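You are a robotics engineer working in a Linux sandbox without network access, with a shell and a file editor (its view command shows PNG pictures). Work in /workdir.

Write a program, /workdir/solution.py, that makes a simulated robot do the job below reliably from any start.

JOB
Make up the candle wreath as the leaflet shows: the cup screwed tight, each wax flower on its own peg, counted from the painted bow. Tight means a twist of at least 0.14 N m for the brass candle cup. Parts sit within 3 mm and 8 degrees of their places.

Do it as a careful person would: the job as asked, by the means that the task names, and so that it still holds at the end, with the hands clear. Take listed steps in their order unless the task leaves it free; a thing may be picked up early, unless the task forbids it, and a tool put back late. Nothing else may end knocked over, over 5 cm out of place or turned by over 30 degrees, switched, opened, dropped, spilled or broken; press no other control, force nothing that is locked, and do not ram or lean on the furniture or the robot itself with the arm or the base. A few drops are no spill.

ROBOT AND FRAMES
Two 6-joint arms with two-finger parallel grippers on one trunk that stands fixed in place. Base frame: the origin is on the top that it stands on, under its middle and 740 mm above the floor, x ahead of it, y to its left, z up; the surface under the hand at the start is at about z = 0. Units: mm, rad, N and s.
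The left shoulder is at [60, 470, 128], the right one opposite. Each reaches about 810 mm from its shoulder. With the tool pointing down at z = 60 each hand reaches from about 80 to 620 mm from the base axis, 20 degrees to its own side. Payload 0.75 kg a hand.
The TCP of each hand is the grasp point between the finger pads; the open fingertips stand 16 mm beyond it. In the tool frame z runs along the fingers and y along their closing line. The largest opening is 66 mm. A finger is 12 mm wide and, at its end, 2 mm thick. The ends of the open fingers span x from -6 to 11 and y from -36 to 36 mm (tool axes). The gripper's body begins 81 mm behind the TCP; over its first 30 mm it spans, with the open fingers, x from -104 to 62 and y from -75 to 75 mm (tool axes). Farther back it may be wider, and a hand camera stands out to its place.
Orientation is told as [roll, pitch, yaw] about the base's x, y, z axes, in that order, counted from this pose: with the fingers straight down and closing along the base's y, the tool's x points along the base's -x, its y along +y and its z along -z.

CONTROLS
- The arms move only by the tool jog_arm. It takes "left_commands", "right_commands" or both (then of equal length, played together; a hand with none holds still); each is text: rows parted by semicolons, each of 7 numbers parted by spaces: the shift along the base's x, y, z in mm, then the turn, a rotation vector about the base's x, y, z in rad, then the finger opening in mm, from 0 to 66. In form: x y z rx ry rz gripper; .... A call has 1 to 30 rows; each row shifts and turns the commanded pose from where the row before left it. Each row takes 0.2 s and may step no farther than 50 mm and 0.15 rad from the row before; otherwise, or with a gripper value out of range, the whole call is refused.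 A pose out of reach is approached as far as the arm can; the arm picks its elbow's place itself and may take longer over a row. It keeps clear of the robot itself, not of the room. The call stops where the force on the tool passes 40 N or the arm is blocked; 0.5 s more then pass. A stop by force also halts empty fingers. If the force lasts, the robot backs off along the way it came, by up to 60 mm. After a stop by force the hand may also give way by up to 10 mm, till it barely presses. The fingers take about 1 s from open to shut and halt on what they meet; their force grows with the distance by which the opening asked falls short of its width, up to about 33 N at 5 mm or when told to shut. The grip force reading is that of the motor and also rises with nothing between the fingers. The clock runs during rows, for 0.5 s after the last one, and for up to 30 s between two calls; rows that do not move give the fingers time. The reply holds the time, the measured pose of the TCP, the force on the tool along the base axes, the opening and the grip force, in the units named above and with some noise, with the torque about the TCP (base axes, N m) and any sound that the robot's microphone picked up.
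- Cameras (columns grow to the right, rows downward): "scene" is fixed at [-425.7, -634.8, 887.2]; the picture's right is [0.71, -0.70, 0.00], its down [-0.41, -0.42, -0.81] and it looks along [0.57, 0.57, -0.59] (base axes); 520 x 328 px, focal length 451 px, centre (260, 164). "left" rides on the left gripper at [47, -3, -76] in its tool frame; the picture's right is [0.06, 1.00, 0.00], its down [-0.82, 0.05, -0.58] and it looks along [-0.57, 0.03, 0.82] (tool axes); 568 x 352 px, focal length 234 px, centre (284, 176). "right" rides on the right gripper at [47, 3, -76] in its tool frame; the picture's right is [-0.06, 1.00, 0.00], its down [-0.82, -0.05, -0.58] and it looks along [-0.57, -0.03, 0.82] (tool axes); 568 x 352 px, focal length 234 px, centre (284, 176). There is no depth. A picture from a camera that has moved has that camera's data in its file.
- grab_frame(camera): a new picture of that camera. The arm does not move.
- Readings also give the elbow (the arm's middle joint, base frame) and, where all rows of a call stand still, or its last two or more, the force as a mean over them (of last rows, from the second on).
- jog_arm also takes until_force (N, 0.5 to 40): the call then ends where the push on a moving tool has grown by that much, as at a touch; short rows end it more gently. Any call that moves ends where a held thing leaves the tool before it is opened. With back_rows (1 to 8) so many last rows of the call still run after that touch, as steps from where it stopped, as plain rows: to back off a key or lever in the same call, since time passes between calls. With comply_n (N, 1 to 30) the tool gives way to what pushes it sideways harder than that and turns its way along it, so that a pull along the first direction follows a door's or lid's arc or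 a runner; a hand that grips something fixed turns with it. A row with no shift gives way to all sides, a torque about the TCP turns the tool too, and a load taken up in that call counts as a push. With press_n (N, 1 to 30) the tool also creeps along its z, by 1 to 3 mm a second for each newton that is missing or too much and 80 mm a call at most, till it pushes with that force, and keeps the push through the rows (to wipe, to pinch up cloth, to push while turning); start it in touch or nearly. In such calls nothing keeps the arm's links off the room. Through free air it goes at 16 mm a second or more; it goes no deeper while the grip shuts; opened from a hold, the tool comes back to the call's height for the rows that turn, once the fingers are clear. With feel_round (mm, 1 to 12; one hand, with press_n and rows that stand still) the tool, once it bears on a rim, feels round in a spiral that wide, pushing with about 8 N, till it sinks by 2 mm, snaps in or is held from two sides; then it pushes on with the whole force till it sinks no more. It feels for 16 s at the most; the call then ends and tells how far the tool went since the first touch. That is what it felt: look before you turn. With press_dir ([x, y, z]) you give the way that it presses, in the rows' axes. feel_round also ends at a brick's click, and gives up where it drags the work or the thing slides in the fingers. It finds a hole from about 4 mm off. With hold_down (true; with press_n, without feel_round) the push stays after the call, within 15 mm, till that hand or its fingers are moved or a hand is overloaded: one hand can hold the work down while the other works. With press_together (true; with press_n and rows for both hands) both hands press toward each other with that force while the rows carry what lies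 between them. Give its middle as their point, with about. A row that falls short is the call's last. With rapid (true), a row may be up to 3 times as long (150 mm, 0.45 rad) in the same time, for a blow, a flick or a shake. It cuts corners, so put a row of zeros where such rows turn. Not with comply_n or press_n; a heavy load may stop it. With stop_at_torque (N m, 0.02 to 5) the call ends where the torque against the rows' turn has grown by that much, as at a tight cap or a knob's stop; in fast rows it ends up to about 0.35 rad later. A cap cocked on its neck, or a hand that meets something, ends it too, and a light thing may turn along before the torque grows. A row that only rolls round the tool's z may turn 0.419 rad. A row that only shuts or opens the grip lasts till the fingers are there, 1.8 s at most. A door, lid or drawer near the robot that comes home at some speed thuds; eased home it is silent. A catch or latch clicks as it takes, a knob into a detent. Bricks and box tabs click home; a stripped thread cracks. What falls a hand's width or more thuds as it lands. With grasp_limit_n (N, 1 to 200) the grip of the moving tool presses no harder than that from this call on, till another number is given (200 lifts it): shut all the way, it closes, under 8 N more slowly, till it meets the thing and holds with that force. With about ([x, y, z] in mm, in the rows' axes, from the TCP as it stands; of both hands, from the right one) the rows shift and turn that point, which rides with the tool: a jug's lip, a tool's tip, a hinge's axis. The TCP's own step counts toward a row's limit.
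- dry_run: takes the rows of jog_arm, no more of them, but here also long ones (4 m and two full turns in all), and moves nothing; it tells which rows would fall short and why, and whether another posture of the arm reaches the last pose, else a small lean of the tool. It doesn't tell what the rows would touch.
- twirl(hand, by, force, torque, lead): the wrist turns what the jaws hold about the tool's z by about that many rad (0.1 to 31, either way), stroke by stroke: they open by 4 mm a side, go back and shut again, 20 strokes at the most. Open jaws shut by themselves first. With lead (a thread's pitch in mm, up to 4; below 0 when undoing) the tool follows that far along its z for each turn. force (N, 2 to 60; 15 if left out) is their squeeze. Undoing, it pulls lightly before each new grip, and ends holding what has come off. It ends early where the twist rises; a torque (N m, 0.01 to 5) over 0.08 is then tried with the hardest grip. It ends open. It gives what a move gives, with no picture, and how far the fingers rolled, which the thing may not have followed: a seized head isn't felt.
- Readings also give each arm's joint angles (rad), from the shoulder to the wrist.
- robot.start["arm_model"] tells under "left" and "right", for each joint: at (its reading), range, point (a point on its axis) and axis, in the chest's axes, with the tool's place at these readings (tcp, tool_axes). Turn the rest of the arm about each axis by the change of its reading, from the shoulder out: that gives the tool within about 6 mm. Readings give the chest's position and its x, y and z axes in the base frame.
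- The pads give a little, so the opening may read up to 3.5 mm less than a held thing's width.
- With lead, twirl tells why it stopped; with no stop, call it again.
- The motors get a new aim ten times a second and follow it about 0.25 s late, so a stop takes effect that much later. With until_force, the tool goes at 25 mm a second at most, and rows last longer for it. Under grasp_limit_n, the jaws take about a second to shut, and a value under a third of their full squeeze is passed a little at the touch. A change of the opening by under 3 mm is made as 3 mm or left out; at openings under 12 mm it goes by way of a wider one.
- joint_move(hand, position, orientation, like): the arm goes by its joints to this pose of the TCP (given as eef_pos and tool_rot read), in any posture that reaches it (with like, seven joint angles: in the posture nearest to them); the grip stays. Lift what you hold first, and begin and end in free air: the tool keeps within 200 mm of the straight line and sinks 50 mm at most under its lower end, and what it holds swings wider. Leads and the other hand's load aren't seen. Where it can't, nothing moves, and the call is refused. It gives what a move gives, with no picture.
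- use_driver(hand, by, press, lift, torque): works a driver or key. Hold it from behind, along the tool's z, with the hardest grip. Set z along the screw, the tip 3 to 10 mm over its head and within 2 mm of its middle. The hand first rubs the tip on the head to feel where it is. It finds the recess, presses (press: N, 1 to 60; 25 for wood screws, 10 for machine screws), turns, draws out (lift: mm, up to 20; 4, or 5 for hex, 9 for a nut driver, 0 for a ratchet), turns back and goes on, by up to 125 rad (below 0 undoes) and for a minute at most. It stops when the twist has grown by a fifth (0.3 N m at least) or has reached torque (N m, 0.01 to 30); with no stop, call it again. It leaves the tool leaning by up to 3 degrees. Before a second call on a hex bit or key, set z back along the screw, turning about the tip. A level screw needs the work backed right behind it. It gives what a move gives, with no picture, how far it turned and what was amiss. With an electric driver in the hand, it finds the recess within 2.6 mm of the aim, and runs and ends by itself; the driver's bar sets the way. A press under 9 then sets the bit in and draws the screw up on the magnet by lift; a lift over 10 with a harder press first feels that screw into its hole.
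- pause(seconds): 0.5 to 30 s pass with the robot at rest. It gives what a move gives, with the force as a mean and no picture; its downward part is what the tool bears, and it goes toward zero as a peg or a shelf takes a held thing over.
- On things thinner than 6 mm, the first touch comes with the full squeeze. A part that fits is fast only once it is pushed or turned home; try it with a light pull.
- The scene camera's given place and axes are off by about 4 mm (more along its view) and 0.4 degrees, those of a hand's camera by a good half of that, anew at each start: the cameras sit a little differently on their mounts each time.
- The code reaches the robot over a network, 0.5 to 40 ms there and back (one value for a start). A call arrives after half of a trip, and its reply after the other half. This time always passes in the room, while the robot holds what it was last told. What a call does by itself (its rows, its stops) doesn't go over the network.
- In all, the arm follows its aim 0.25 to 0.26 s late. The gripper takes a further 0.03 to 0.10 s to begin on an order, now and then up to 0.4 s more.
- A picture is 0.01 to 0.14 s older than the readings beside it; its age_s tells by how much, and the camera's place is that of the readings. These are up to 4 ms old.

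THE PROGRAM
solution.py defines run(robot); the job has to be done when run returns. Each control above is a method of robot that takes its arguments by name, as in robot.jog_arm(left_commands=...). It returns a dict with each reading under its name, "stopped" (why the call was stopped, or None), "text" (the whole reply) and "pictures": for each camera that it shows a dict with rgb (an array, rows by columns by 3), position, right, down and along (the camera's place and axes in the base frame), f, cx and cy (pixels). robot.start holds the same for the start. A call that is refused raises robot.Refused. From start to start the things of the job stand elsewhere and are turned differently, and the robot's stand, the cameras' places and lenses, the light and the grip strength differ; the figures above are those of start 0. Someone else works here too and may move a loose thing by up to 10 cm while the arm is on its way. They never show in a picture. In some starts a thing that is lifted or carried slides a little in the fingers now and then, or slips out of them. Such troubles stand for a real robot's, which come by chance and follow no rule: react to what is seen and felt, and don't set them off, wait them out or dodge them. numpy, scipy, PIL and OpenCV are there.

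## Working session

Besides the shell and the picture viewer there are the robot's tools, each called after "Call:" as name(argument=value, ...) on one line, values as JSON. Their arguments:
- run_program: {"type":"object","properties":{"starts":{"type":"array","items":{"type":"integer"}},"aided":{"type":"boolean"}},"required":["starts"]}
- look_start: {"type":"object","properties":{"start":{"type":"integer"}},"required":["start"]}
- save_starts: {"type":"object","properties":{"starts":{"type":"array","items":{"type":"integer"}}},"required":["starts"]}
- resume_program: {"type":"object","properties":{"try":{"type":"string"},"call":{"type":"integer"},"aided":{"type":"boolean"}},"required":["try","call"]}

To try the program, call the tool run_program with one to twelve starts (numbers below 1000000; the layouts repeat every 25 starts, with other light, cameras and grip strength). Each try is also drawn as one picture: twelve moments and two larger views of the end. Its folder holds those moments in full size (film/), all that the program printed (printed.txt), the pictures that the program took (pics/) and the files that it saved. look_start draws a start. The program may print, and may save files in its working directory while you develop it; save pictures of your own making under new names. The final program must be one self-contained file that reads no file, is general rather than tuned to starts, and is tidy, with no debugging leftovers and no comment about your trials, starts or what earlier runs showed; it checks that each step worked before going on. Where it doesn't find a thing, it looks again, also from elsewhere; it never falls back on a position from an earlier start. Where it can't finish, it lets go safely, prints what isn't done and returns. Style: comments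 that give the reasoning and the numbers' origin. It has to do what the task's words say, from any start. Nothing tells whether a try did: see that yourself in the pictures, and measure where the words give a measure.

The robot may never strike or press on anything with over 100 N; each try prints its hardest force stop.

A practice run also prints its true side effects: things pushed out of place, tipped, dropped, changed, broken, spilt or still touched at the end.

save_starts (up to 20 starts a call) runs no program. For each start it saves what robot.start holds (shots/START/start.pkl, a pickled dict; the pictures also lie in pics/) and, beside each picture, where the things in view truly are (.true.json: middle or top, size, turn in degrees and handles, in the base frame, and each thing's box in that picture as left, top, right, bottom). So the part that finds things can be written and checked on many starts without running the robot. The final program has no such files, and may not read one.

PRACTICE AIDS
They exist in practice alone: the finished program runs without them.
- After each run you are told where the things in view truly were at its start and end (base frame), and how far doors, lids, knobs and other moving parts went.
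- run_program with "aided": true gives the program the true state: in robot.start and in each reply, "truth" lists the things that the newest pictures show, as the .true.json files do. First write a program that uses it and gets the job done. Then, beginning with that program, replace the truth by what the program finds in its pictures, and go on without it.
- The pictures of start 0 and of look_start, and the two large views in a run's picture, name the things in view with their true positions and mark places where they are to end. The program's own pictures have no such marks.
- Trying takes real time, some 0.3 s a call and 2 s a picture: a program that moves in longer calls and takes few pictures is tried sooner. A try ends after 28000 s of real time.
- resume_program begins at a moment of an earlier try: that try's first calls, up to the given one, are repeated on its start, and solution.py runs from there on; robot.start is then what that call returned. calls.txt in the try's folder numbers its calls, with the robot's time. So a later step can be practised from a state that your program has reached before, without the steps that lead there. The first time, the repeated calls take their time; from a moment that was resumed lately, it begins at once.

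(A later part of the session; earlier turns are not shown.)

```bash
cd /workdir; wc -l src/*.py; cat src/a_geom.py src/b_things.py src/c_view.py
```

```text
  123 src/a_geom.py
  139 src/b_things.py
  109 src/c_view.py
  246 src/d_find.py
  270 src/e_arm.py
   63 src/f_plan.py
  224 src/g_job.py
  378 src/h_work.py
 1552 total
import itertools
from contextlib import suppress
from functools import cached_property

import cv2
import numpy as np
from scipy.spatial.transform import Rotation

HANDS = ("left", "right")
UP = np.array([0.0, 0.0, 1.0])
TOOL_DOWN = np.diag([-1.0, 1.0, -1.0])  # the tool's axes at roll = pitch = yaw = 0


# ------------------------------------------------------------------ geometry

def turn(vector):
    return Rotation.from_rotvec(vector).as_matrix()


def turn_vector(matrix):
    return Rotation.from_matrix(matrix).as_rotvec()


def about(axis, angle):
    """Rotation about the x (0), y (1) or z (2) axis."""
    c, s = np.cos(angle), np.sin(angle)
    i, j = (axis + 1) % 3, (axis + 2) % 3
    m = np.eye(3)
    m[i, i], m[j, j], m[i, j], m[j, i] = c, c, -s, s
    return m


def frame(rotation, position):
    m = np.eye(4)
    m[:3, :3], m[:3, 3] = rotation, position
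    return m


def shifted(pose, shift):
    return frame(pose[:3, :3], pose[:3, 3] + shift)


def inverse(pose):
    return frame(pose[:3, :3].T, -pose[:3, :3].T @ pose[:3, 3])


def carry(pose, points):
    return np.asarray(points, float) @ pose[:3, :3].T + pose[:3, 3]


def gap(pose, goal):
    """Shift and rotation vector, in the outer frame's axes, from pose to goal."""
    return np.r_[goal[:3, 3] - pose[:3, 3], turn_vector(goal[:3, :3] @ pose[:3, :3].T)]


def nudged(pose, step):
    return frame(turn(step[3:]) @ pose[:3, :3], pose[:3, 3] + step[:3])


def tool_pose(position, yaw, lean=0.0):
    """Fingers down, closing line level. The camera looks toward the heading `yaw`;
    a positive lean tips the fingers that way too, so the wrist stays behind."""
    return frame(about(2, yaw) @ about(1, -lean) @ TOOL_DOWN, position)


def yaw_and_lean(pose):
    yaw = np.arctan2(-pose[0, 1], pose[1, 1])
    along = about(2, -yaw) @ pose[:3, 2]
    return yaw, np.arctan2(along[0], -along[2])


def wrap(angle):
    return (angle + np.pi) % (2 * np.pi) - np.pi


def circle(radius, z=0.0, count=24):
    a = np.linspace(0, 2 * np.pi, count, endpoint=False)
    return np.c_[radius * np.cos(a), radius * np.sin(a), np.full(count, z)]


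def flat(vector):
    return float(np.hypot(vector[0], vector[1]))


class Linkage:
    """One arm in closed form: waist, shoulder, elbow and a roll-pitch-roll wrist."""

    def __init__(self, start, hand):
        model = start["arm_model"][hand]
        points = np.array(model["point"]) + start["chest position"]
        tcp = np.array(model["tcp"]) + start["chest position"]
        self.shoulder = points[1]
        self.upper = np.linalg.norm(points[3] - points[1])
        self.fore = np.linalg.norm(points[5] - points[3])
        self.hand = np.linalg.norm(tcp - points[5])
        # Entry 2 of the model is a joint that this arm lacks. The pitch joints' zeros
        # differ from those used here; the roll joints' ranges are symmetric.
        used = [0, 1, 3, 4, 5, 6]
        here = self.joints(frame(np.array(model["tool_axes"]).T, tcp))
        zero = (here - np.array(model["at"])[used]) * [0, 1, 1, 0, 1, 0]
        self.low, self.high = np.array(model["range"])[used].T + zero

    def stretch(self, pose):
        """Distance from the shoulder to the wrist."""
        return np.linalg.norm(pose[:3, 3] - self.hand * pose[:3, 2] - self.shoulder)

    def joints(self, pose):
        x, y, z = pose[:3, 3] - self.hand * pose[:3, 2] - self.shoulder
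        waist, out = np.arctan2(y, x), np.hypot(x, y)
        far = min(np.hypot(out, z), self.upper + self.fore - 1e-3)
        at_shoulder = np.arccos(np.clip((far**2 + self.upper**2 - self.fore**2) / (2 * far * self.upper), -1, 1))
        at_elbow = np.arccos(np.clip((self.upper**2 + self.fore**2 - far**2) / (2 * self.upper * self.fore), -1, 1))
        shoulder, elbow = np.arctan2(out, z) - at_shoulder, np.pi / 2 - at_elbow
        forearm = about(2, waist) @ about(1, shoulder + elbow)
        m = forearm.T @ np.c_[pose[:3, 2], pose[:3, 1], -pose[:3, 0]]
        return np.array([waist, shoulder, elbow, np.arctan2(m[1, 0], -m[2, 0]),
                         np.arccos(np.clip(m[0, 0], -1, 1)), np.arctan2(m[0, 1], m[0, 2])])

    def pose(self, q):
        forearm = about(2, q[0]) @ about(1, q[1] + q[2])
        wrist = self.shoulder + about(2, q[0]) @ about(1, q[1]) @ UP * self.upper + forearm[:, 0] * self.fore
        m = forearm @ about(0, q[3]) @ about(1, q[4]) @ about(0, q[5])
        return frame(np.c_[-m[:, 2], m[:, 1], m[:, 0]], wrist + m[:, 0] * self.hand)


# ------------------------------------------------------------------ the kit

class Kind:
    """A kind of part, as a body of revolution. `profile` lists (radius, height) from the foot up,
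    `grip` is the TCP's height over the foot, and `colour` is (red, yellow) as View counts them.
    Turned parts have `rims`: the circles (radius, height) that show as edges from above."""

    def __init__(self, name, profile, grip, colour, rims=()):
        self.name, self.rims, self.grip, self.colour = name, rims, grip, np.array(colour)
        self.radius, self.height = np.max(profile, axis=0)
        self.outline = np.concatenate([circle(radius, z) for radius, z in profile])
        self.opening, self.release = min(66.0, 2 * self.radius + 20), min(66.0, 2 * self.radius + 11)
        self.face = self.height * (1.0 if rims else 0.6)  # the height of what shows from above


ROSE = Kind("rose", [(16.3, 0), (19.4, 25), (17.6, 30), (7, 39.5)], 20.0, (0.76, -0.42))
PEONY = Kind("peony", [(16.1, 0), (19.2, 14), (18, 20), (5.5, 31.5)], 20.0, (0.02, -0.79))
SUCCULENT = Kind("succulent", [(15.4, 0), (17.5, 12), (17, 15), (4.5, 29.5)], 20.0, (-0.56, 0.13))
DAISY = Kind("daisy", [(16.7, 0), (19.5, 13), (18.9, 16), (6, 20.5)], 20.0, (0.26, 0.24))
BLOSSOM = Kind("blossom", [(13.7, 0), (17.6, 10), (17.4, 20), (6, 23.5)], 20.0, (-0.59, -0.61))
CUP = Kind("cup", [(10, 0), (23, 10), (23, 26)], 24.0, (0.10, 0.42), [(22.7, 25), (19.5, 23), (19.3, 13)])
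RING = Kind("drip ring", [(29, 0), (29, 12)], 19.5, (-0.18, -0.32), [(28.8, 11), (19.6, 10.5), (19.4, 0)])
CANDLE = Kind("candle", [(19, 0), (19, 68)], 50.0, (-0.14, -0.17), [(19, 66), (17.3, 68.5)])
STUD = Kind("stud", [(3, 0), (3, 9)], 0.0, (0, 0), [(2.8, 8)])
RING_BORE, WICK = 19.5, 10.0
FLOWERS = (ROSE, PEONY, SUCCULENT, DAISY, BLOSSOM)
KINDS = FLOWERS + (CUP, RING, CANDLE)

# The board's frame has its origin on its top at the stud, and x toward the bow.
BOARD_TOP, BOARD_RADIUS, PEG_HEIGHT = 20.0, 104.0, 9.0
PEG_ANGLES = np.radians(38.0 + 35.5 * np.arange(9))
PEGS = np.c_[77.1 * np.cos(PEG_ANGLES), 77.1 * np.sin(PEG_ANGLES), np.zeros(9)]
BOW = np.array([(r * np.cos(a), r * np.sin(a), 0) for r in (76, 82, 88) for a in (-0.16, -0.08, 0, 0.08, 0.16)])


def level_pose(x, y, yaw, z=0.0):
    return frame(about(2, yaw), [x, y, z])


def place_of(pose):
    return np.r_[pose[:2, 3], np.arctan2(pose[1, 0], pose[0, 0])]


class Seat:
    """Where a part's foot belongs in the board's frame. It meets its peg or bore `entry` mm higher.
    It counts as down within `slack`: a good half of the lowest step on which it could hang."""

    def __init__(self, name, kind, place, entry, slack):
        self.name, self.kind, self.place, self.entry, self.slack = name, kind, np.array(place, float), entry, slack


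# The leaflet's flowers, counter-clockwise from the bow as seen from above.
PEG_SEATS = [Seat(f"{kind.name} on peg {k + 1}", kind, PEGS[k], PEG_HEIGHT, 5.0) for k, kind in enumerate(
    (ROSE, SUCCULENT, PEONY, DAISY, SUCCULENT, ROSE, BLOSSOM, SUCCULENT, PEONY))]
CUP_SEAT = Seat("cup on the stud", CUP, (0, 0, 4.0), 5.0, 3.2)  # on the thread's start, four turns from home
RING_SEAT = Seat("drip ring on the cup", RING, (0, 0, 26.5), 0.0, 7.0)
CANDLE_SEAT = Seat("candle in the cup", CANDLE, (0, 0, 15.0), 23.5, 7.5)  # the cup's rim is 11.5 mm up
SEATS = [CUP_SEAT, *PEG_SEATS, RING_SEAT, CANDLE_SEAT]

# The leaflet's frame has its origin in the middle of its front edge, and x toward its back.
LEAFLET_HALF, LEAFLET_DEPTH, LEAFLET_TOP, LEAFLET_SLANT = 210.0, 193.0, 265.0, np.radians(30.0)


class Part:
    """A loose part. Its credit grows with each picture that shows it, and falls with each that should."""

    def __init__(self, kind, foot, credit=1.0):
        self.kind, self.foot, self.credit = kind, np.array(foot, float), credit


class Room:
    """What is known to stand on the table, and how near the arm comes to it."""

    # The robot's own pedestals as upright cylinders (x, y, radius, top), and its camera pole.
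    PEDESTALS = [(0, 0, 45, 60), (60, 470, 110, 45), (60, 470, 75, 200), (60, -470, 110, 45), (60, -470, 75, 200)]
    POLE = np.array([-175.0, 0.0, 575.0])
    CLUTTER = 225.0  # the height of other things on the right of the table

    def __init__(self):
        self.board = self.leaflet = None
        self.loose, self.fitted = [], []
        self.swing = 0.0  # the hand's preferred yaw; it changes so that an approach that failed isn't just repeated
        self.handled = False  # until a part has been lifted, none can have fallen on the board
        self.left, self.right = 575.0, -300.0  # between these y nothing but the kit stands on the table
        self.refuted = []  # parts that a close look didn't bear out

    def foot(self, seat):
        return carry(self.board, seat.place)

    def wanted(self, kind):
        return sum(seat.kind is kind and seat not in self.fitted for seat in SEATS)

    def missing(self, kind):
        return self.wanted(kind) > sum(part.kind is kind for part in self.loose)

    def forget(self, part):
        self.loose = [other for other in self.loose if other is not part]

    def on_table(self, foot):
        """On the part of the table that is kept clear for work, and not on the robot."""
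        return (foot[0] > -15 and min(-430, self.right) < foot[1] < max(750, self.left)
                and all(flat(foot[:2] - post[:2]) > post[2] for post in np.array(self.PEDESTALS)))

    def posts(self, without=None):
        """Everything round, as upright cylinders."""
        parts = [part for part in self.loose if part is not without]
        posts = list(self.PEDESTALS)
        if self.board is not None:
            parts += [Part(seat.kind, self.foot(seat)) for seat in self.fitted if seat is not without]
            posts.append((*self.board[:2, 3], BOARD_RADIUS, BOARD_TOP - 8))
            posts += [(*self.foot(seat)[:2], 4, BOARD_TOP + PEG_HEIGHT)
                      for seat in PEG_SEATS if seat is not without]
        return np.array(posts + [(*part.foot[:2], part.kind.radius, part.foot[2] + part.kind.height) for part in parts])

    @property
    def cruise(self):
        """The height at which fingertips and load pass over the candle, the tallest part, wherever it stands."""
        return CANDLE.height + WICK + 14 + (self.foot(CANDLE_SEAT)[2] if CANDLE_SEAT in self.fitted else 0)

    def widen(self, foot, margin):
        """Where a part lies there is room for a hand; beyond, a wall or tall things may stand."""
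        self.left, self.right = max(self.left, foot[1] + margin), min(self.right, foot[1] - margin)

    def clearance(self, points, posts):
        """The least distance from these points to anything."""
        aside = np.hypot(points[:, :1] - posts[:, 0], points[:, 1:2] - posts[:, 1]) - posts[:, 2]
        least = np.maximum(aside, points[:, 2:] - posts[:, 3]).min(initial=np.inf)
        along = np.clip(points @ self.POLE / (self.POLE @ self.POLE), 0, 1)
        pole = np.linalg.norm(points - np.outer(along, self.POLE), axis=1).min() - 35
        sides = np.minimum(self.left - points[:, 1], np.maximum(points[:, 1] - self.right, points[:, 2] - self.CLUTTER))
        least = min(least, pole, sides.min())
        if self.leaflet is not None:
            x, y, z = carry(inverse(self.leaflet), points).T
            face = z * np.sin(LEAFLET_SLANT) - x * np.cos(LEAFLET_SLANT)
            outside = np.max([face, x - LEAFLET_DEPTH, np.abs(y) - LEAFLET_HALF, z - LEAFLET_TOP], axis=0)
            least = min(least, outside.min() - 5)
        return least


# ------------------------------------------------------------------ pictures

def camera_pose(picture):
    axes = Rotation.from_matrix(np.c_[picture["right"], picture["down"], picture["along"]]).as_matrix()
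    return frame(axes, picture["position"])


def blur(image, sigma):
    return cv2.GaussianBlur(np.asarray(image, np.float32), (0, 0), sigma)


class View:
    """A picture, where it was taken from, and its colours.

    Colours are log ratios less those of the table's wood in the same picture:
    red = ln(R/G), yellow = ln(G/B), light = ln(brightness). That cancels exposure
    and colour cast, and shadows change only `light`."""

    def __init__(self, picture, pose):
        self.pose = pose
        self.focal = picture["f"]
        self.middle = np.array([picture["cx"], picture["cy"]]) - 0.5  # pixel centres at whole numbers
        rgb = blur(picture["rgb"], 0.6) + 8  # 8 keeps the grain of dark pixels in bounds
        red, yellow = np.log(rgb[..., 0] / rgb[..., 1]), np.log(rgb[..., 1] / rgb[..., 2])
        light = np.log(rgb.mean(2))
        wood = (red > 0.05) & (red < 0.45) & (yellow > 0.25) & (yellow < 0.65) & (light > 4.3)
        if wood.sum() < 500:
            wood[:] = True
        self.red, self.yellow, self.light = (c - np.median(c[wood]) for c in (red, yellow, light))
        self.free = np.ones(light.shape, np.uint8)  # 0 where the hand or its load is in the way

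    def project(self, points):
        local = (np.asarray(points, float) - self.pose[:3, 3]) @ self.pose[:3, :3]
        return self.middle + self.focal * local[..., :2] / np.maximum(local[..., 2:], 1.0)

    def on_plane(self, pixels, z):
        """Where the rays through these pixels meet the level plane at height z."""
        pixels = np.asarray(pixels, float)
        rays = np.concatenate([(pixels - self.middle) / self.focal, np.ones_like(pixels[..., :1])], -1)
        rays = rays @ self.pose[:3, :3].T
        return self.pose[:3, 3] + rays * (z - self.pose[2, 3]) / np.minimum(rays[..., 2:], -1e-3)

    def scale(self, points):
        """Pixels for each mm at these points."""
        return self.focal / np.maximum((points - self.pose[:3, 3]) @ self.pose[:3, 2], 1.0)

    def sample(self, image, points):
        """The image at a table of points in space; 0 outside the picture."""
        at = np.clip(self.project(points), -9, 9999).astype(np.float32)
        return cv2.remap(np.asarray(image, np.float32), at[..., 0], at[..., 1], cv2.INTER_LINEAR)

    def shape(self, points, margin=0):
        """Mask of the convex outline of the points, widened by `margin` pixels."""
        mask = np.zeros_like(self.free)
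        at = np.clip(self.project(points), -20000, 20000).astype(np.float32)
        cv2.fillConvexPoly(mask, np.round(cv2.convexHull(at) * 16).astype(np.int32), 1, shift=4)
        return cv2.dilate(mask, np.ones((2 * margin + 1,) * 2, np.uint8)) > 0

    def hide(self, points, margin):
        self.free[self.shape(points, margin)] = 0

    def share(self, points):
        """The share of these points that is in plain view."""
        return self.sample(self.free, points[None]).mean()

    def slant(self, points):
        """How far from straight down the camera sees these points, in rad."""
        x, y, z = (self.pose[:3, 3] - points).T
        return np.arctan2(np.hypot(x, y), z)

    def coloured(self, kind):
        """The pixels nearer to this kind's colour than to wood, to grey or to any other kind's."""
        if kind in (RING, CANDLE):  # both are pale, and differ from wood much as grey things do
            return (0.6 * self.red + 0.8 * self.yellow < 0.45 * kind.colour @ [0.6, 0.8]) & (self.light > -0.45) & (
                np.hypot(self.red + 0.15, self.yellow + 0.25) < 0.25)
        if kind is CUP:  # brass mirrors the lamp
            return (self.nearest == KINDS.index(kind)) | (self.light > 0.1) & ~self.wood()
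        return self.nearest == KINDS.index(kind)

    @cached_property
    def nearest(self):
        colours = [kind.colour for kind in FLOWERS + (CUP,)] + [(0, 0), (-0.2, -0.4)]
        return np.argmin([(self.red - red) ** 2 + (self.yellow - yellow) ** 2 for red, yellow in colours], axis=0)

    @cached_property
    def edges(self):
        """How much more brightness and colour change along each of four directions (k * 45 degrees)
        than across it. It is levelled off, so that faint edges count too."""
        slopes = [[cv2.Sobel(blur(c, 0.6), cv2.CV_32F, dx, 1 - dx) for dx in (1, 0)] for c in (self.light, self.red, self.yellow)]
        along = [np.log1p(np.sqrt(sum((x * np.cos(a) + y * np.sin(a)) ** 2 for x, y in slopes)) / 0.3)
                 for a in np.arange(4) * np.pi / 4]
        return [np.float32(along[k] - along[k - 2] / 2) for k in range(4)]

    def wood(self):
        return np.hypot(self.red, self.yellow) < 0.17

    def green(self):
        return -self.red + 0.4 * self.yellow > 0.25

    def white(self):
        return (self.yellow < -0.14) & (self.yellow > -0.55) & (self.red > -0.36) & (self.red < 0.05) & (self.light > -0.4)

    def bow(self):
        return self.grey(-0.25)  # its sheen can make the dark paint nearly as light as wood

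    def grey(self, lightest):
        return (self.light < lightest) & (self.red > -0.4) & (self.red < 0.1) & (self.yellow > -0.7) & (self.yellow < -0.1)
```

```bash
cd /workdir; cat src/d_find.py
```

```text
# ------------------------------------------------------------------ finding things

def best_fit(view, model, guess, span, step):
    """Searches (x, y, yaw) within `span` of `guess` for the place where a model fits best.
    The model lists (points, evidence); evidence is an image that is positive where such a
    point may lie. The search starts at `step` (mm, rad) and refines. Returns place and score."""
    step, span = np.array([step[0], step[0], step[1]]), np.array(span, float)
    best = (np.array(guess, float), -np.inf)
    for _ in range(4):
        x, y, yaws = (c + s * np.arange(-round(h / s), round(h / s) + 1) for c, h, s in zip(best[0], span, step))
        shifts = np.array([(a, b, 0) for a in x for b in y])
        for yaw in yaws:
            for some in np.array_split(shifts, len(shifts) // 2000 + 1):
                score = sum(view.sample(evidence, some[:, None] + points @ about(2, yaw).T).mean(1)
                            for points, evidence in model)
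                if score.max() > best[1]:
                    best = (np.r_[some[score.argmax(), :2], yaw], float(score.max()))
        span, step = step * (span > 0), step / 2
    return best


def leaflet_point(across, up):
    """A point of the leaflet's face, `up` mm along its slant."""
    return up * np.sin(LEAFLET_SLANT), across, up * np.cos(LEAFLET_SLANT)


def find_leaflet(view, guess, span):
    """Its white lower margin and ends, with bare table before and beside them."""
    margin = [leaflet_point(y, up) for y in np.linspace(-205, 205, 24) for up in (4, 12)]
    ends = [leaflet_point(y, up) for y in (-205, 205) for up in np.linspace(10, 150, 8)]
    before = [(x, y, 0) for y in np.linspace(-230, 230, 24) for x in (-4, -14)]
    beside = [(x, y, 0) for y in (-226, -216, 216, 226) for x in (-4, 2, 8)]
    paper = (2.0 * view.white() - 1) * view.free * ~view.grey(-0.5)
    table = (2.0 * view.wood() - 1) * view.free * ~view.grey(-0.5)
    model = [(np.array(margin), 0.4 * paper), (np.array(ends), 0.1 * paper),
             (np.array(before), 0.3 * table), (np.array(beside), 0.2 * table)]
    place, score = best_fit(view, model, guess, span, (8.0, 0.05))
    return level_pose(*place), score


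def find_board(view, room, guess, span):
    """The garland's ring on plain wood, with the dark bow, the bare pegs and the parts fitted so far.
    Returns (x, y, yaw), how well it agrees (1 at best), and how much of it is in view."""
    free = np.float32(view.free * ~leaflet_shape(view, room))
    wood, green, white = view.wood(), view.green(), view.white()
    ring = np.concatenate([circle(r, 0, 48) @ about(2, r) for r in (71, 77.5, 84)])
    bare = np.concatenate([circle(r, 0, 20) for r in (50, 102)])
    marks = [(BOW, 0.4, view.bow())]
    for seat in PEG_SEATS + [CUP_SEAT]:
        if seat in room.fitted:
            ring = ring[np.linalg.norm(ring - seat.place, axis=1) > 24]
            marks.append((circle(seat.kind.radius - 3, seat.kind.face, 12) + seat.place, 0.15, view.coloured(seat.kind)))
        elif seat is not CUP_SEAT:
            marks.append((circle(2.5, PEG_MIDDLE, 6) + seat.place, 0.05, white))
    if len(ring):
        marks.append((ring, len(ring) / 144, 1.4 * green - 0.4 * wood))
    model = [(points + UP * BOARD_TOP, np.float32(weight * evidence * free)) for points, weight, evidence in marks]
    model.append((bare + UP * BOARD_TOP, -free * green))
    place, score = best_fit(view, model, guess, span, (8.0, 0.1))
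    if span[2] >= np.pi:  # the pegs fit nearly as well one pitch on, so the yaw is searched again in small steps
        place, score = best_fit(view, model, place, (4, 4, np.pi), (2.0, 0.025))
    seen = [view.sample(free, carry(level_pose(*place, BOARD_TOP), points)[None]).mean() for points, _, _ in marks]
    weights = [weight for _, weight, _ in marks]
    return place, score / max(np.dot(weights, seen), 0.2), np.average(seen, weights=weights)


def leaflet_shape(view, room):
    if room.leaflet is None:
        return np.zeros(view.free.shape, bool)
    corners = [leaflet_point(y, up) for y in (-LEAFLET_HALF, LEAFLET_HALF) for up in (0, LEAFLET_TOP / np.cos(LEAFLET_SLANT))]
    corners += [(LEAFLET_DEPTH, y, 0) for y in (-LEAFLET_HALF, LEAFLET_HALF)]
    return view.shape(carry(room.leaflet, corners), 2)


def match_part(view, kind, foot, span=6.0):
    """Slides a part's outline over the mask of its colour. Returns its foot there,
    how well it agrees (1 at best), and how much of it is in view."""
    inside = body = view.shape(kind.outline + foot)
    around = view.shape(kind.outline * [1.35, 1.35, 1] + foot, 1) & ~body
    if kind in (RING, CANDLE):  # only their tops are reliably pale
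        inside = view.shape(circle(kind.radius, kind.height) + foot)
    if kind is RING:
        hole = view.shape(circle(RING_BORE, kind.height) + foot)
        inside, around = inside & ~hole, around | hole & view.shape(circle(RING_BORE) + foot)
    if inside.sum() < 12 or around.sum() < 12:
        return foot, 0.0, 0.0
    evidence = (2 * np.float32(view.coloured(kind)) - 1) * view.free
    model = [(view.on_plane(np.argwhere(mask)[::mask.sum() // 700 + 1, ::-1], foot[2] + kind.face) - foot * [1, 1, 0], image)
             for mask, image in ((inside, evidence), (around, -evidence))]
    place, _ = best_fit(view, model, (*foot[:2], 0), (span, span, 0), (span / 2, 1))
    agreed, seen = np.array([[view.sample(i, (points + place)[None]).mean() for i in (image, view.free)] for points, image in model]).T
    whole = np.all(np.abs(view.project(kind.outline + foot) - view.middle) < view.middle + 2, axis=1).mean()
    return np.r_[place[:2], foot[2]], np.mean(agreed / np.maximum(seen, 0.1)), min(seen[0], seen[1] + 0.1) * whole


def find_parts(view, kind, z=0.0):
    """The feet of the parts of this kind that clearly stand at height z in this view."""
    _, _, stats, middles = cv2.connectedComponentsWithStats(np.uint8(view.coloured(kind)) * view.free)
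    feet = []
    for area, middle in zip(stats[1:, cv2.CC_STAT_AREA], view.on_plane(middles[1:], z + kind.face)):
        if plain_sight(view, middle) and 0.2 < area / (np.pi * (kind.radius * view.scale(middle)) ** 2) < 4:
            foot = match_part(view, kind, np.r_[middle[:2], z], 16.0)[0]
            foot, agreement, share = match_part(view, kind, foot)
            if share > 0.6 and agreement > (0.8 if kind in (RING, CANDLE) else 0.6) and (not kind.rims or turned(view, kind, foot)):
                feet.append(foot)
    return feet


def turned(view, kind, foot):
    """Floor, wall and marble are pale too, and the candle's top may shine like the cup. A turned
    part stands on wood or garland, and has its rims; the candle's two are the faintest."""
    ground = circle(kind.radius + 14) + foot
    wood = view.sample((view.wood() | view.green()) * view.free, ground[None]).mean()
    return wood > 0.5 * view.share(ground) and fit_rims(view, kind, foot, 6.0)[1] > (0.65 if kind is CANDLE else 1.1)


def plain_sight(view, point, slant=0.87):
    """Near and steep enough for a part to show its shape: 20 pixels across, within 50 degrees."""
    return (view.scale(point) > 0.5) & (view.slant(point) < slant)


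def find_pegs(view, points, gate):
    """Which of the pegs at these points show as white blobs within `gate` mm. Returns numbers and pixels."""
    count, labels, stats, middles = cv2.connectedComponentsWithStats(np.uint8(view.white()), connectivity=4)
    cut = np.r_[0, labels[view.free == 0], labels[[0, -1]].ravel(), labels[:, [0, -1]].ravel()]
    whole = np.setdiff1d(np.arange(count), cut)
    numbers, pixels = [], []
    for k, (at, scale) in enumerate(zip(view.project(points), view.scale(points))):
        size = stats[whole, cv2.CC_STAT_AREA] / scale**2  # a peg shows 50 to 110 mm^2
        miss = np.where((size > 35) & (size < 170), np.linalg.norm(middles[whole] - at, axis=1) / scale, np.inf)
        if miss.min(initial=np.inf) < gate:
            numbers.append(k)
            pixels.append(middles[whole[miss.argmin()]])
    return np.array(numbers, int), np.array(pixels).reshape(-1, 2)


PEG_MIDDLE = 4.3  # the height of the middle of a chamfered peg's outline
PEG_MIDDLES = PEGS + UP * PEG_MIDDLE


def find_seat(view, board, seat):
    """The seat's place, measured on what takes the part: peg, stud, cup or ring. None if that doesn't show."""
    place = carry(board, seat.place)
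    if seat in PEG_SEATS:
        _, pixels = find_pegs(view, place[None] + UP * PEG_MIDDLE, 12)
        return view.on_plane(pixels[0], place[2] + PEG_MIDDLE) - UP * PEG_MIDDLE if len(pixels) else None
    kind, height = {CUP_SEAT: (STUD, 0), RING_SEAT: (CUP, 0), CANDLE_SEAT: (RING, RING_SEAT.place[2])}[seat]
    foot, strength = fit_rims(view, kind, board[:3, 3] + UP * height, 9.0)
    return np.r_[foot[:2], place[2]] if strength > 0.5 else None


def rim_points(view, kind, foot):
    """The points of a part's rims that the camera can see, from the part's foot."""
    eye, points = view.pose[:3, 3] - foot, []
    bore = min(radius for radius, _ in kind.rims)
    for radius, z in kind.rims:
        rim = circle(radius, z, 72)
        mouth = rim + (eye - rim) * (kind.height - 3 - z) / (eye[2] - z)  # where its rays leave a bore
        points.append(rim[(z > kind.height - 4) | (np.hypot(mouth[:, 0], mouth[:, 1]) < bore)])
    points = np.concatenate(points)
    return points[view.sample(cv2.erode(view.free, np.ones((5, 5)), borderValue=0), (points + foot)[None])[0] > 0.99]


def fit_rims(view, kind, foot, span):
    """Slides a part's rims over the picture's edges. Returns its foot there and their mean strength."""
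    for reach in (span, 0.5):
        points = rim_points(view, kind, foot)
        if len(points) < 40:
            return foot, 0.0
        x, y = (view.project(foot + points + np.cross(UP, points) / 100) - view.project(foot + points)).T
        normals = np.round(np.arctan2(x, -y) / (np.pi / 4)) % 4
        model = [(points[normals == k] + UP * foot[2], view.edges[k] * view.free * np.mean(normals == k))
                 for k in range(4) if np.any(normals == k)]
        place, strength = best_fit(view, model, (*foot[:2], 0), (reach, reach, 0), (0.5, 1))
        foot = np.r_[place[:2], foot[2]]
    return foot, strength


def measure_part(view, kind, foot):
    """The foot of a part that is known to a few mm, from a close view, and how well it agrees."""
    if kind.rims:
        return fit_rims(view, kind, foot, 7.0)
    return match_part(view, kind, match_part(view, kind, foot, 8.0)[0], 2.0)[:2]


def measure_in_depth(view, kind, foot):
    """The same for a turned part between the fingers, where the size of its rims tells its height too."""
    ray = foot + UP * kind.face - view.pose[:3, 3]
    for depths, span in ((np.arange(-8, 9, 2), 5.0), (np.arange(-1.5, 1.6, 0.5), 1.0)):
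        foot, strength = max((fit_rims(view, kind, foot + ray * depth / ray[2], span) for depth in depths), key=lambda fit: fit[1])
    return foot, strength


class Calibration:
    """Kalman filter for what makes the readings untrue (six joint zeros and the camera's seat,
    for each arm) together with the board's place, against which they are measured."""

    # Spreads before the first look: the zeros add up to the stated 2 to 6 degrees at the hand.
    ARM = np.r_[np.radians([1.2, 0.6, 0.6, 2.5, 1.7, 2.5]), [2.0, 2.0, 2.7], np.radians([0.25] * 3)]
    BOARD = np.array([40.0, 40.0, 0.3])
    JITTER = np.array([0.25] * 3 + [0.002] * 3)  # what the model leaves unexplained in one picture's pose
    NOISE = 0.3  # pixels

    def __init__(self):
        self.begin(np.zeros(3))

    def begin(self, place):
        self.state = np.r_[np.zeros(24), place]
        self.spread = np.diag(np.r_[self.ARM, self.ARM, self.BOARD] ** 2)

    def linearised(self, arm, view, numbers, x):
        """Where these pegs would show under the state and jitter x, and how that changes with x."""
        def predict(x):
            view.pose = nudged(arm.camera(view.joints, x), x[27:])
            return view.project(carry(level_pose(*x[24:27], BOARD_TOP), PEG_MIDDLES[numbers])).ravel()

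        here = predict(x)
        slope = np.array([(predict(x + step) - here) / 1e-4 for step in np.eye(33) * 1e-4]).T
        view.pose = arm.camera(view.joints, self.state)
        noise = (slope[:, 27:] * self.JITTER**2) @ slope[:, 27:].T + self.NOISE**2 * np.eye(len(here))
        return here, slope[:, :27], noise

    def information(self, arm, view, numbers):
        """What a picture of these pegs would add to the inverse of the spread."""
        _, slope, noise = self.linearised(arm, view, numbers, np.r_[self.state, np.zeros(6)])
        return slope.T @ np.linalg.solve(noise, slope)

    def learn(self, arm, view, numbers, pixels):
        """Takes in the pegs of one picture, unless too few of them agree with what is known."""
        while len(numbers) >= 5:
            state = self.state
            for _ in range(4):
                here, slope, noise = self.linearised(arm, view, numbers, np.r_[state, np.zeros(6)])
                news = pixels.ravel() - here + slope @ (state - self.state)
                weight = np.linalg.inv(slope @ self.spread @ slope.T + noise)
                gain = self.spread @ slope.T @ weight
                state = self.state + gain @ news
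            odd = (np.abs(weight @ news) / np.sqrt(np.diag(weight))).reshape(-1, 2).max(1)  # in spreads
            if odd.max() < 3.5 and news @ weight @ news < 80:  # chance gives about 2 for each peg
                self.state, self.spread = state, self.spread - gain @ slope @ self.spread
                view.pose = arm.camera(view.joints, self.state)
                return True
            numbers, pixels = (np.delete(a, odd.argmax(), axis=0) for a in (numbers, pixels))
        return False
```

```bash
cd /workdir; cat src/g_job.py; cat t49.py
```

```text
# ------------------------------------------------------------------ looking

class Lookout:
    """Keeps the room's map and the arms' calibration up to date, and takes the hands about."""

    SPOTS = np.array([(x, y, 0.0) for x in range(0, 620, 40) for y in range(-400, 680, 40)])  # all that the arms reach

    def __init__(self, robot):
        self.robot = robot
        self.calibration = Calibration()
        self.arms = [Arm(robot, hand, self.calibration) for hand in HANDS]
        self.room = Room()

    def note(self, *words):
        pass

    def look(self, arm):
        return arm.view(self.robot.grab_frame(camera=arm.hand)["pictures"][arm.hand])

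    def travel(self, arm, goal):
        for other in self.arms:
            if other is not arm:
                self.park(other)
        if arm.parked:
            arm.anchor()
        arm.parked = False
        arm.follow(route(self.room, arm, goal))

    def park(self, arm):
        if not arm.parked:
            arm.follow(route(self.room, arm, tool_pose([300, 440 * arm.side, 260], 0)))
            arm.parked = True

    def glance(self):
        """Finds the leaflet and the board roughly with the scene camera, past the parked arms."""
        for arm in self.arms:
            self.park(arm)
        picture = self.robot.grab_frame(camera="scene")["pictures"]["scene"]
        view = View(picture, camera_pose(picture))
        if self.room.leaflet is None:
            self.room.leaflet, _ = find_leaflet(view, (500, 100, 0), (160, 320, 0.2))
        place, agreement, _ = find_board(view, self.room, (300, 100, 0), (300, 400, np.pi))
        self.room.board = level_pose(*place, BOARD_TOP)
        self.note("glance", place, agreement)

    def poses_over(self, arm, point, leans, distances):
        """Safe poses that have this point in the middle of the picture, or in the strip over a load."""
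        posts, ray = self.room.posts(), arm.sight(55) * 1.3 if arm.load else UP
        for yaw, lean, distance in itertools.product(np.linspace(-2.6, 2.6, 9), leans, distances):
            pose = tool_pose([0, 0, 0], arm.heading(point) + yaw, lean + 0.3 * bool(arm.load))
            pose = shifted(pose, point - carry(pose @ arm.mount, ray * distance))
            pose = shifted(pose, UP * max(0, self.room.cruise + 19 - carry(pose, arm.shape)[:, 2].min()))
            pose = arm.within_reach(pose, 575)
            # Before calibration the hand may be 30 mm from where it is read.
            if arm.strain(pose) < 0.7 and self.room.clearance(arm.points(pose, arm.shape), posts) > 30:
                yield pose

    def board_poses(self, arm, leans, distances):
        """Poses over the board, each with the view that it would give and the pegs in that."""
        view = arm.blank()
        for pose in self.poses_over(arm, self.room.board[:3, 3], leans, distances):
            view.pose, view.joints = pose @ arm.mount, arm.link.joints(pose) - arm.zeros
            numbers = np.flatnonzero(view.sample(view.free, carry(self.room.board, PEG_MIDDLES)[None])[0] > 0.9)
            if len(numbers) > (3 if arm.load else 5):
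                yield pose, view, numbers

    def calibration_poses(self, arm):
        """The five poses from which the pegs tell most about this arm."""
        options = [(pose, self.calibration.information(arm, view, numbers))
                   for pose, view, numbers in self.board_poses(arm, (-0.6, -0.3, 0, 0.3), (210, 280, 360))]
        known, chosen = np.linalg.inv(self.calibration.spread), []
        while options and len(chosen) < 5:
            pose, information = options.pop(np.argmax([np.linalg.slogdet(known + option[1])[1] for option in options]))
            known = known + information
            chosen.append(pose)
        return sorted(chosen, key=lambda pose: arm.polar(pose)[3])

    def learn(self, arm, view):
        """Improves the calibration from the pegs in this view. True if they fitted."""
        # 48 mm allow for the uncalibrated hand; less than half a peg's pitch of yaw keeps the count right.
        place, agreement, share = find_board(view, self.room, self.calibration.state[24:], (48, 48, 0.1))
        learnt = self.calibration.learn(arm, view, *find_pegs(view, carry(level_pose(*place, BOARD_TOP), PEG_MIDDLES), 18))
        self.note("learn", (place - self.calibration.state[24:]) * [1, 1, 57], agreement, share, learnt)
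        self.room.board = level_pose(*self.calibration.state[24:], BOARD_TOP)
        return learnt

    def calibrate(self, arm, excused):
        """Takes five views of the board and returns them. All but `excused` have to agree;
        one that shows too few pegs agrees if the garland does."""
        views, odd = [], []
        for pose in self.calibration_poses(arm):
            self.travel(arm, pose)
            views.append(self.look(arm))
            if not self.learn(arm, views[-1]):
                odd.append(views[-1])
        for view in views:
            view.pose = arm.camera(view.joints, self.calibration.state)
        fits = [find_board(view, self.room, self.calibration.state[24:], (24, 24, 0)) for view in odd]
        if len(odd) > 1 + excused or sum(agreement < 0.5 or flat(place - self.calibration.state[24:]) > 7
                                         for place, agreement, _ in fits) > excused:
            raise Setback("the views of the board don't agree")
        return views

    def prepare(self):
        """Both arms are measured against the one board, so if that is moved meanwhile, all is done anew."""
        for attempt in range(6):
            with suppress(Setback):
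                self.calibration.begin(np.zeros(3))
                self.glance()
                self.calibration.begin(place_of(self.room.board))
                views = [view for arm in self.arms for view in self.calibrate(arm, attempt // 2)]
                # The scene camera's slanting sight places the leaflet only to some 20 mm.
                fits = [find_leaflet(view, place_of(self.room.leaflet), (48, 48, 0.1)) for view in views]
                self.room.leaflet, _ = max(fits + [(self.room.leaflet, 0.55)], key=lambda fit: fit[1])
                self.search(views)
                for part in self.room.loose:
                    self.room.widen(part.foot, 150)  # the kit is laid out with that much room
                return
        raise Setback("the board's pegs don't show well enough")

    def notice(self, view):
        """Brings the map of the loose parts up to date from a view. Closer views count for more."""
        room, free, seen = self.room, view.free, []
        fitted = [view.shape(seat.kind.outline + room.foot(seat), 3) for seat in room.fitted]
        unhidden = free * ~np.any(fitted + [leaflet_shape(view, room)], axis=0)
        table, unclaimed = ~view.shape(carry(room.board, circle(BOARD_RADIUS - 2))), unhidden.copy()
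        for kind in KINDS:
            view.free = unclaimed * table
            feet = [foot for foot in find_parts(view, kind, 0.0) if room.on_table(foot)]
            view.free = unclaimed
            if room.missing(kind) and room.handled or any(part.kind is kind and part.foot[2] > 0 for part in room.loose):
                feet += [foot for foot in find_parts(view, kind, BOARD_TOP) if flat(foot - room.board[:3, 3]) < BOARD_RADIUS - 5]
            for foot in feet:
                if view.scale(foot) > 0.9 or not any(part.kind is kind and flat(part.foot - foot) < 25 for part in room.refuted):
                    seen.append(self.enter(kind, foot, view.scale(foot)))
                    view.hide(kind.outline + foot, 0)
        view.free = unhidden
        for part in room.loose:
            if part not in seen and plain_sight(view, part.foot, 0.75) and view.share(part.kind.outline + part.foot) > 0.9:
                part.credit -= view.scale(part.foot)
        # A fitted flower is taken for a loose one when the board has been moved unseen.
        room.loose = [part for part in room.loose if part.credit > 0
                      and (part.foot[2] > 0) == (flat(part.foot - room.board[:3, 3]) < BOARD_RADIUS)]
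        view.free = free

    def enter(self, kind, foot, weight):
        part = next((part for part in self.room.loose if part.kind is kind and flat(part.foot - foot) < 35), None)
        if part is None:
            self.room.loose.append(part := Part(kind, foot, 0.0))
        if weight > 0.7 * part.credit or flat(part.foot - foot) > 12:
            part.foot = foot
        part.credit = min(1.2, part.credit + weight)
        self.room.widen(foot, 85)  # enough for the hand's narrow side
        return part

    def looker(self, point):
        """The arm that best looks at a point; the one that is out already is preferred."""
        arm = min(self.arms, key=lambda arm: flat(point - arm.link.shoulder) + 100 * arm.parked + 150 * bool(arm.load))
        arm.opening = 0.0 if arm.load else 66.0
        return arm

    def shown(self, view):
        """Which spots of the table a view shows well enough to find any part there."""
        plain = view.free * ~leaflet_shape(view, self.room)
        parts = self.SPOTS[:, None] + np.r_[circle(25, 0, 4), circle(20, 50, 4)]
        return plain_sight(view, self.SPOTS, 0.7) & (view.sample(plain, parts).min(1) > 0.9)

    def table_poses(self, arm):
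        """Safe poses high over the table, each with the spots that it would show."""
        view, posts = arm.blank(), self.room.posts()
        for heading, radius, z, yaw in itertools.product(
                np.arange(-1.5, 1.0, 0.35) * arm.side, (230, 330, 430), (250, 310), np.linspace(-2.4, 2.4, 7)):
            pose = arm.pose_at([heading, radius, z, yaw, -0.3])
            if arm.strain(pose) < 0.9 and self.room.clearance(arm.points(pose, OPEN_HAND), posts) > 25:
                view.pose = pose @ arm.mount
                yield arm, pose, self.shown(view)

    def search(self, views=(), near=None):
        """Looks over the table till no part is missing, each time from where most of it is still unseen.
        A place where something has just happened is looked at first, and from two sides."""
        unseen = np.ones(len(self.SPOTS))
        if near is not None:
            unseen += 50 * (np.linalg.norm(self.SPOTS - near, axis=1) < 110)
        for view in views:
            self.notice(view)
            unseen[self.shown(view)] *= 0.15
        options = [option for arm in self.arms if not arm.load for option in self.table_poses(arm)]
        for count in range(16):
            if not any(map(self.room.missing, KINDS)) and (near is None or count > 1):
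                break
            arm, pose, shown = options.pop(np.argmax([unseen @ shown / (1 + arm.parked) for arm, _, shown in options]))
            arm.opening = 66.0
            self.travel(arm, pose)
            self.notice(self.look(arm))
            self.note("search", arm.hand, arm.polar(pose), unseen @ shown)
            unseen[shown] *= 0.15

    def review(self, swing=0.0):
        """Finds the board anew, wherever it has got to, and returns a view of it. Only the bow
        tells one peg from the next, so a view without the bow doesn't count."""
        room = self.room
        for attempt in range(8):
            middle = room.board[:3, 3]
            arm = self.looker(middle)
            yaw = arm.polar(arm.pose)[3] + swing + min(attempt, 1)
            options = [(len(numbers) + 4 * view.share(carry(room.board, BOW)) - view.slant(middle)
                        - (0.3 + attempt + swing) * abs(wrap(arm.polar(pose)[3] - yaw)), pose)
                       for pose, view, numbers in self.board_poses(arm, (-0.45, -0.3, 0), (290,))]
            if options:
                self.travel(arm, max(options, key=lambda option: option[0])[1])
                view = self.look(arm)
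                place, agreement, share = find_board(view, room, place_of(room.board), (120, 120, np.pi))
                bow = view.sample(view.bow() * view.free, carry(level_pose(*place, BOARD_TOP), BOW)[None]).mean()
                self.note("review", place * [1, 1, 57.3], agreement, share, bow)
                if agreement > 0.5 and share > 0.35:
                    room.board = level_pose(*place[:2], place[2] if bow > 0.45 else place_of(room.board)[2], BOARD_TOP)
                    if bow > 0.45 and share > (0.5 if arm.load else 0.9 - 0.05 * attempt):
                        self.notice(view)
                        return view
                    continue
            self.glance()
        raise Setback("the board isn't to be found")
from lib import *
import multiprocessing as mp
def joint(views,guess,span,W):
    margin = [leaflet_point(y, up) for y in np.linspace(-205, 205, 24) for up in (4, 12)]
    ends = [leaflet_point(y, up) for y in (-205,-195,195, 205) for up in np.linspace(4, 60, 4)]
    before = [(x, y, 0) for y in np.linspace(-230, 230, 24) for x in (-4, -14)]
    beside = [(x, y, 0) for y in (-226, -216, 216, 226) for x in (-4, 2, 8)]
    M=[]
    for view in views:
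        paper = np.float32((2.0 * view.white() - 1) * view.free * ~view.grey(-0.5))
        table = np.float32((2.0 * view.wood() - 1) * view.free * ~view.grey(-0.5))
        M+=[(view,np.array(p),w*e) for p,w,e in zip((margin,ends,before,beside),W,(paper,paper,table,table))]
    step, span = np.array([8,8,.05]), np.array(span, float); best = (np.array(guess, float), -np.inf)
    for _ in range(4):
        x, y, yaws = (c + s * np.arange(-round(h / s), round(h / s) + 1) for c, h, s in zip(best[0], span, step))
        some = np.array([(a, b, 0) for a in x for b in y])
        for yaw in yaws:
            score = sum(view.sample(evidence, some[:, None] + points @ about(2, yaw).T).mean(1) for view,points, evidence in M)
            if score.max() > best[1]: best = (np.r_[some[score.argmax(), :2], yaw], float(score.max()))
        span, step = step * (span > 0), step / 2
    return best
def one(run):
    D=load(run); j=job_of(D); L=D['log']
    tl=[true_leaflet(l['truth']) for l in L[:30] if true_leaflet(l['truth']) is not None][0]; tb=true_board(L[0]['truth'])
    off=np.r_[D['state'][24:26]-tb[:2],0]; want=place_of(tl)+off
    g=[l for l in L if l['leaflet'] is not None][0]['leaflet']; V=[]
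    for i,l in enumerate(L[:11]):
        if l['hand']!='scene': l['state']=D['state']
        V.append(view_of(j,l))
    return run+' '+' '.join(str(((joint(v,place_of(g),(48,48,.1),W)[0]-want)*[1,1,57]).round()) for v,W in ((V[1:],(.4,.1,.3,.2)),(V,(.4,.1,.3,.2)),(V,(.25,.25,.25,.25)),(V[1:],(.25,.25,.25,.25))))
if __name__=='__main__':
    cv2.setNumThreads(1); print('\n'.join(mp.Pool(2).map(one,runs('028*')+runs('034*'),1)))
```

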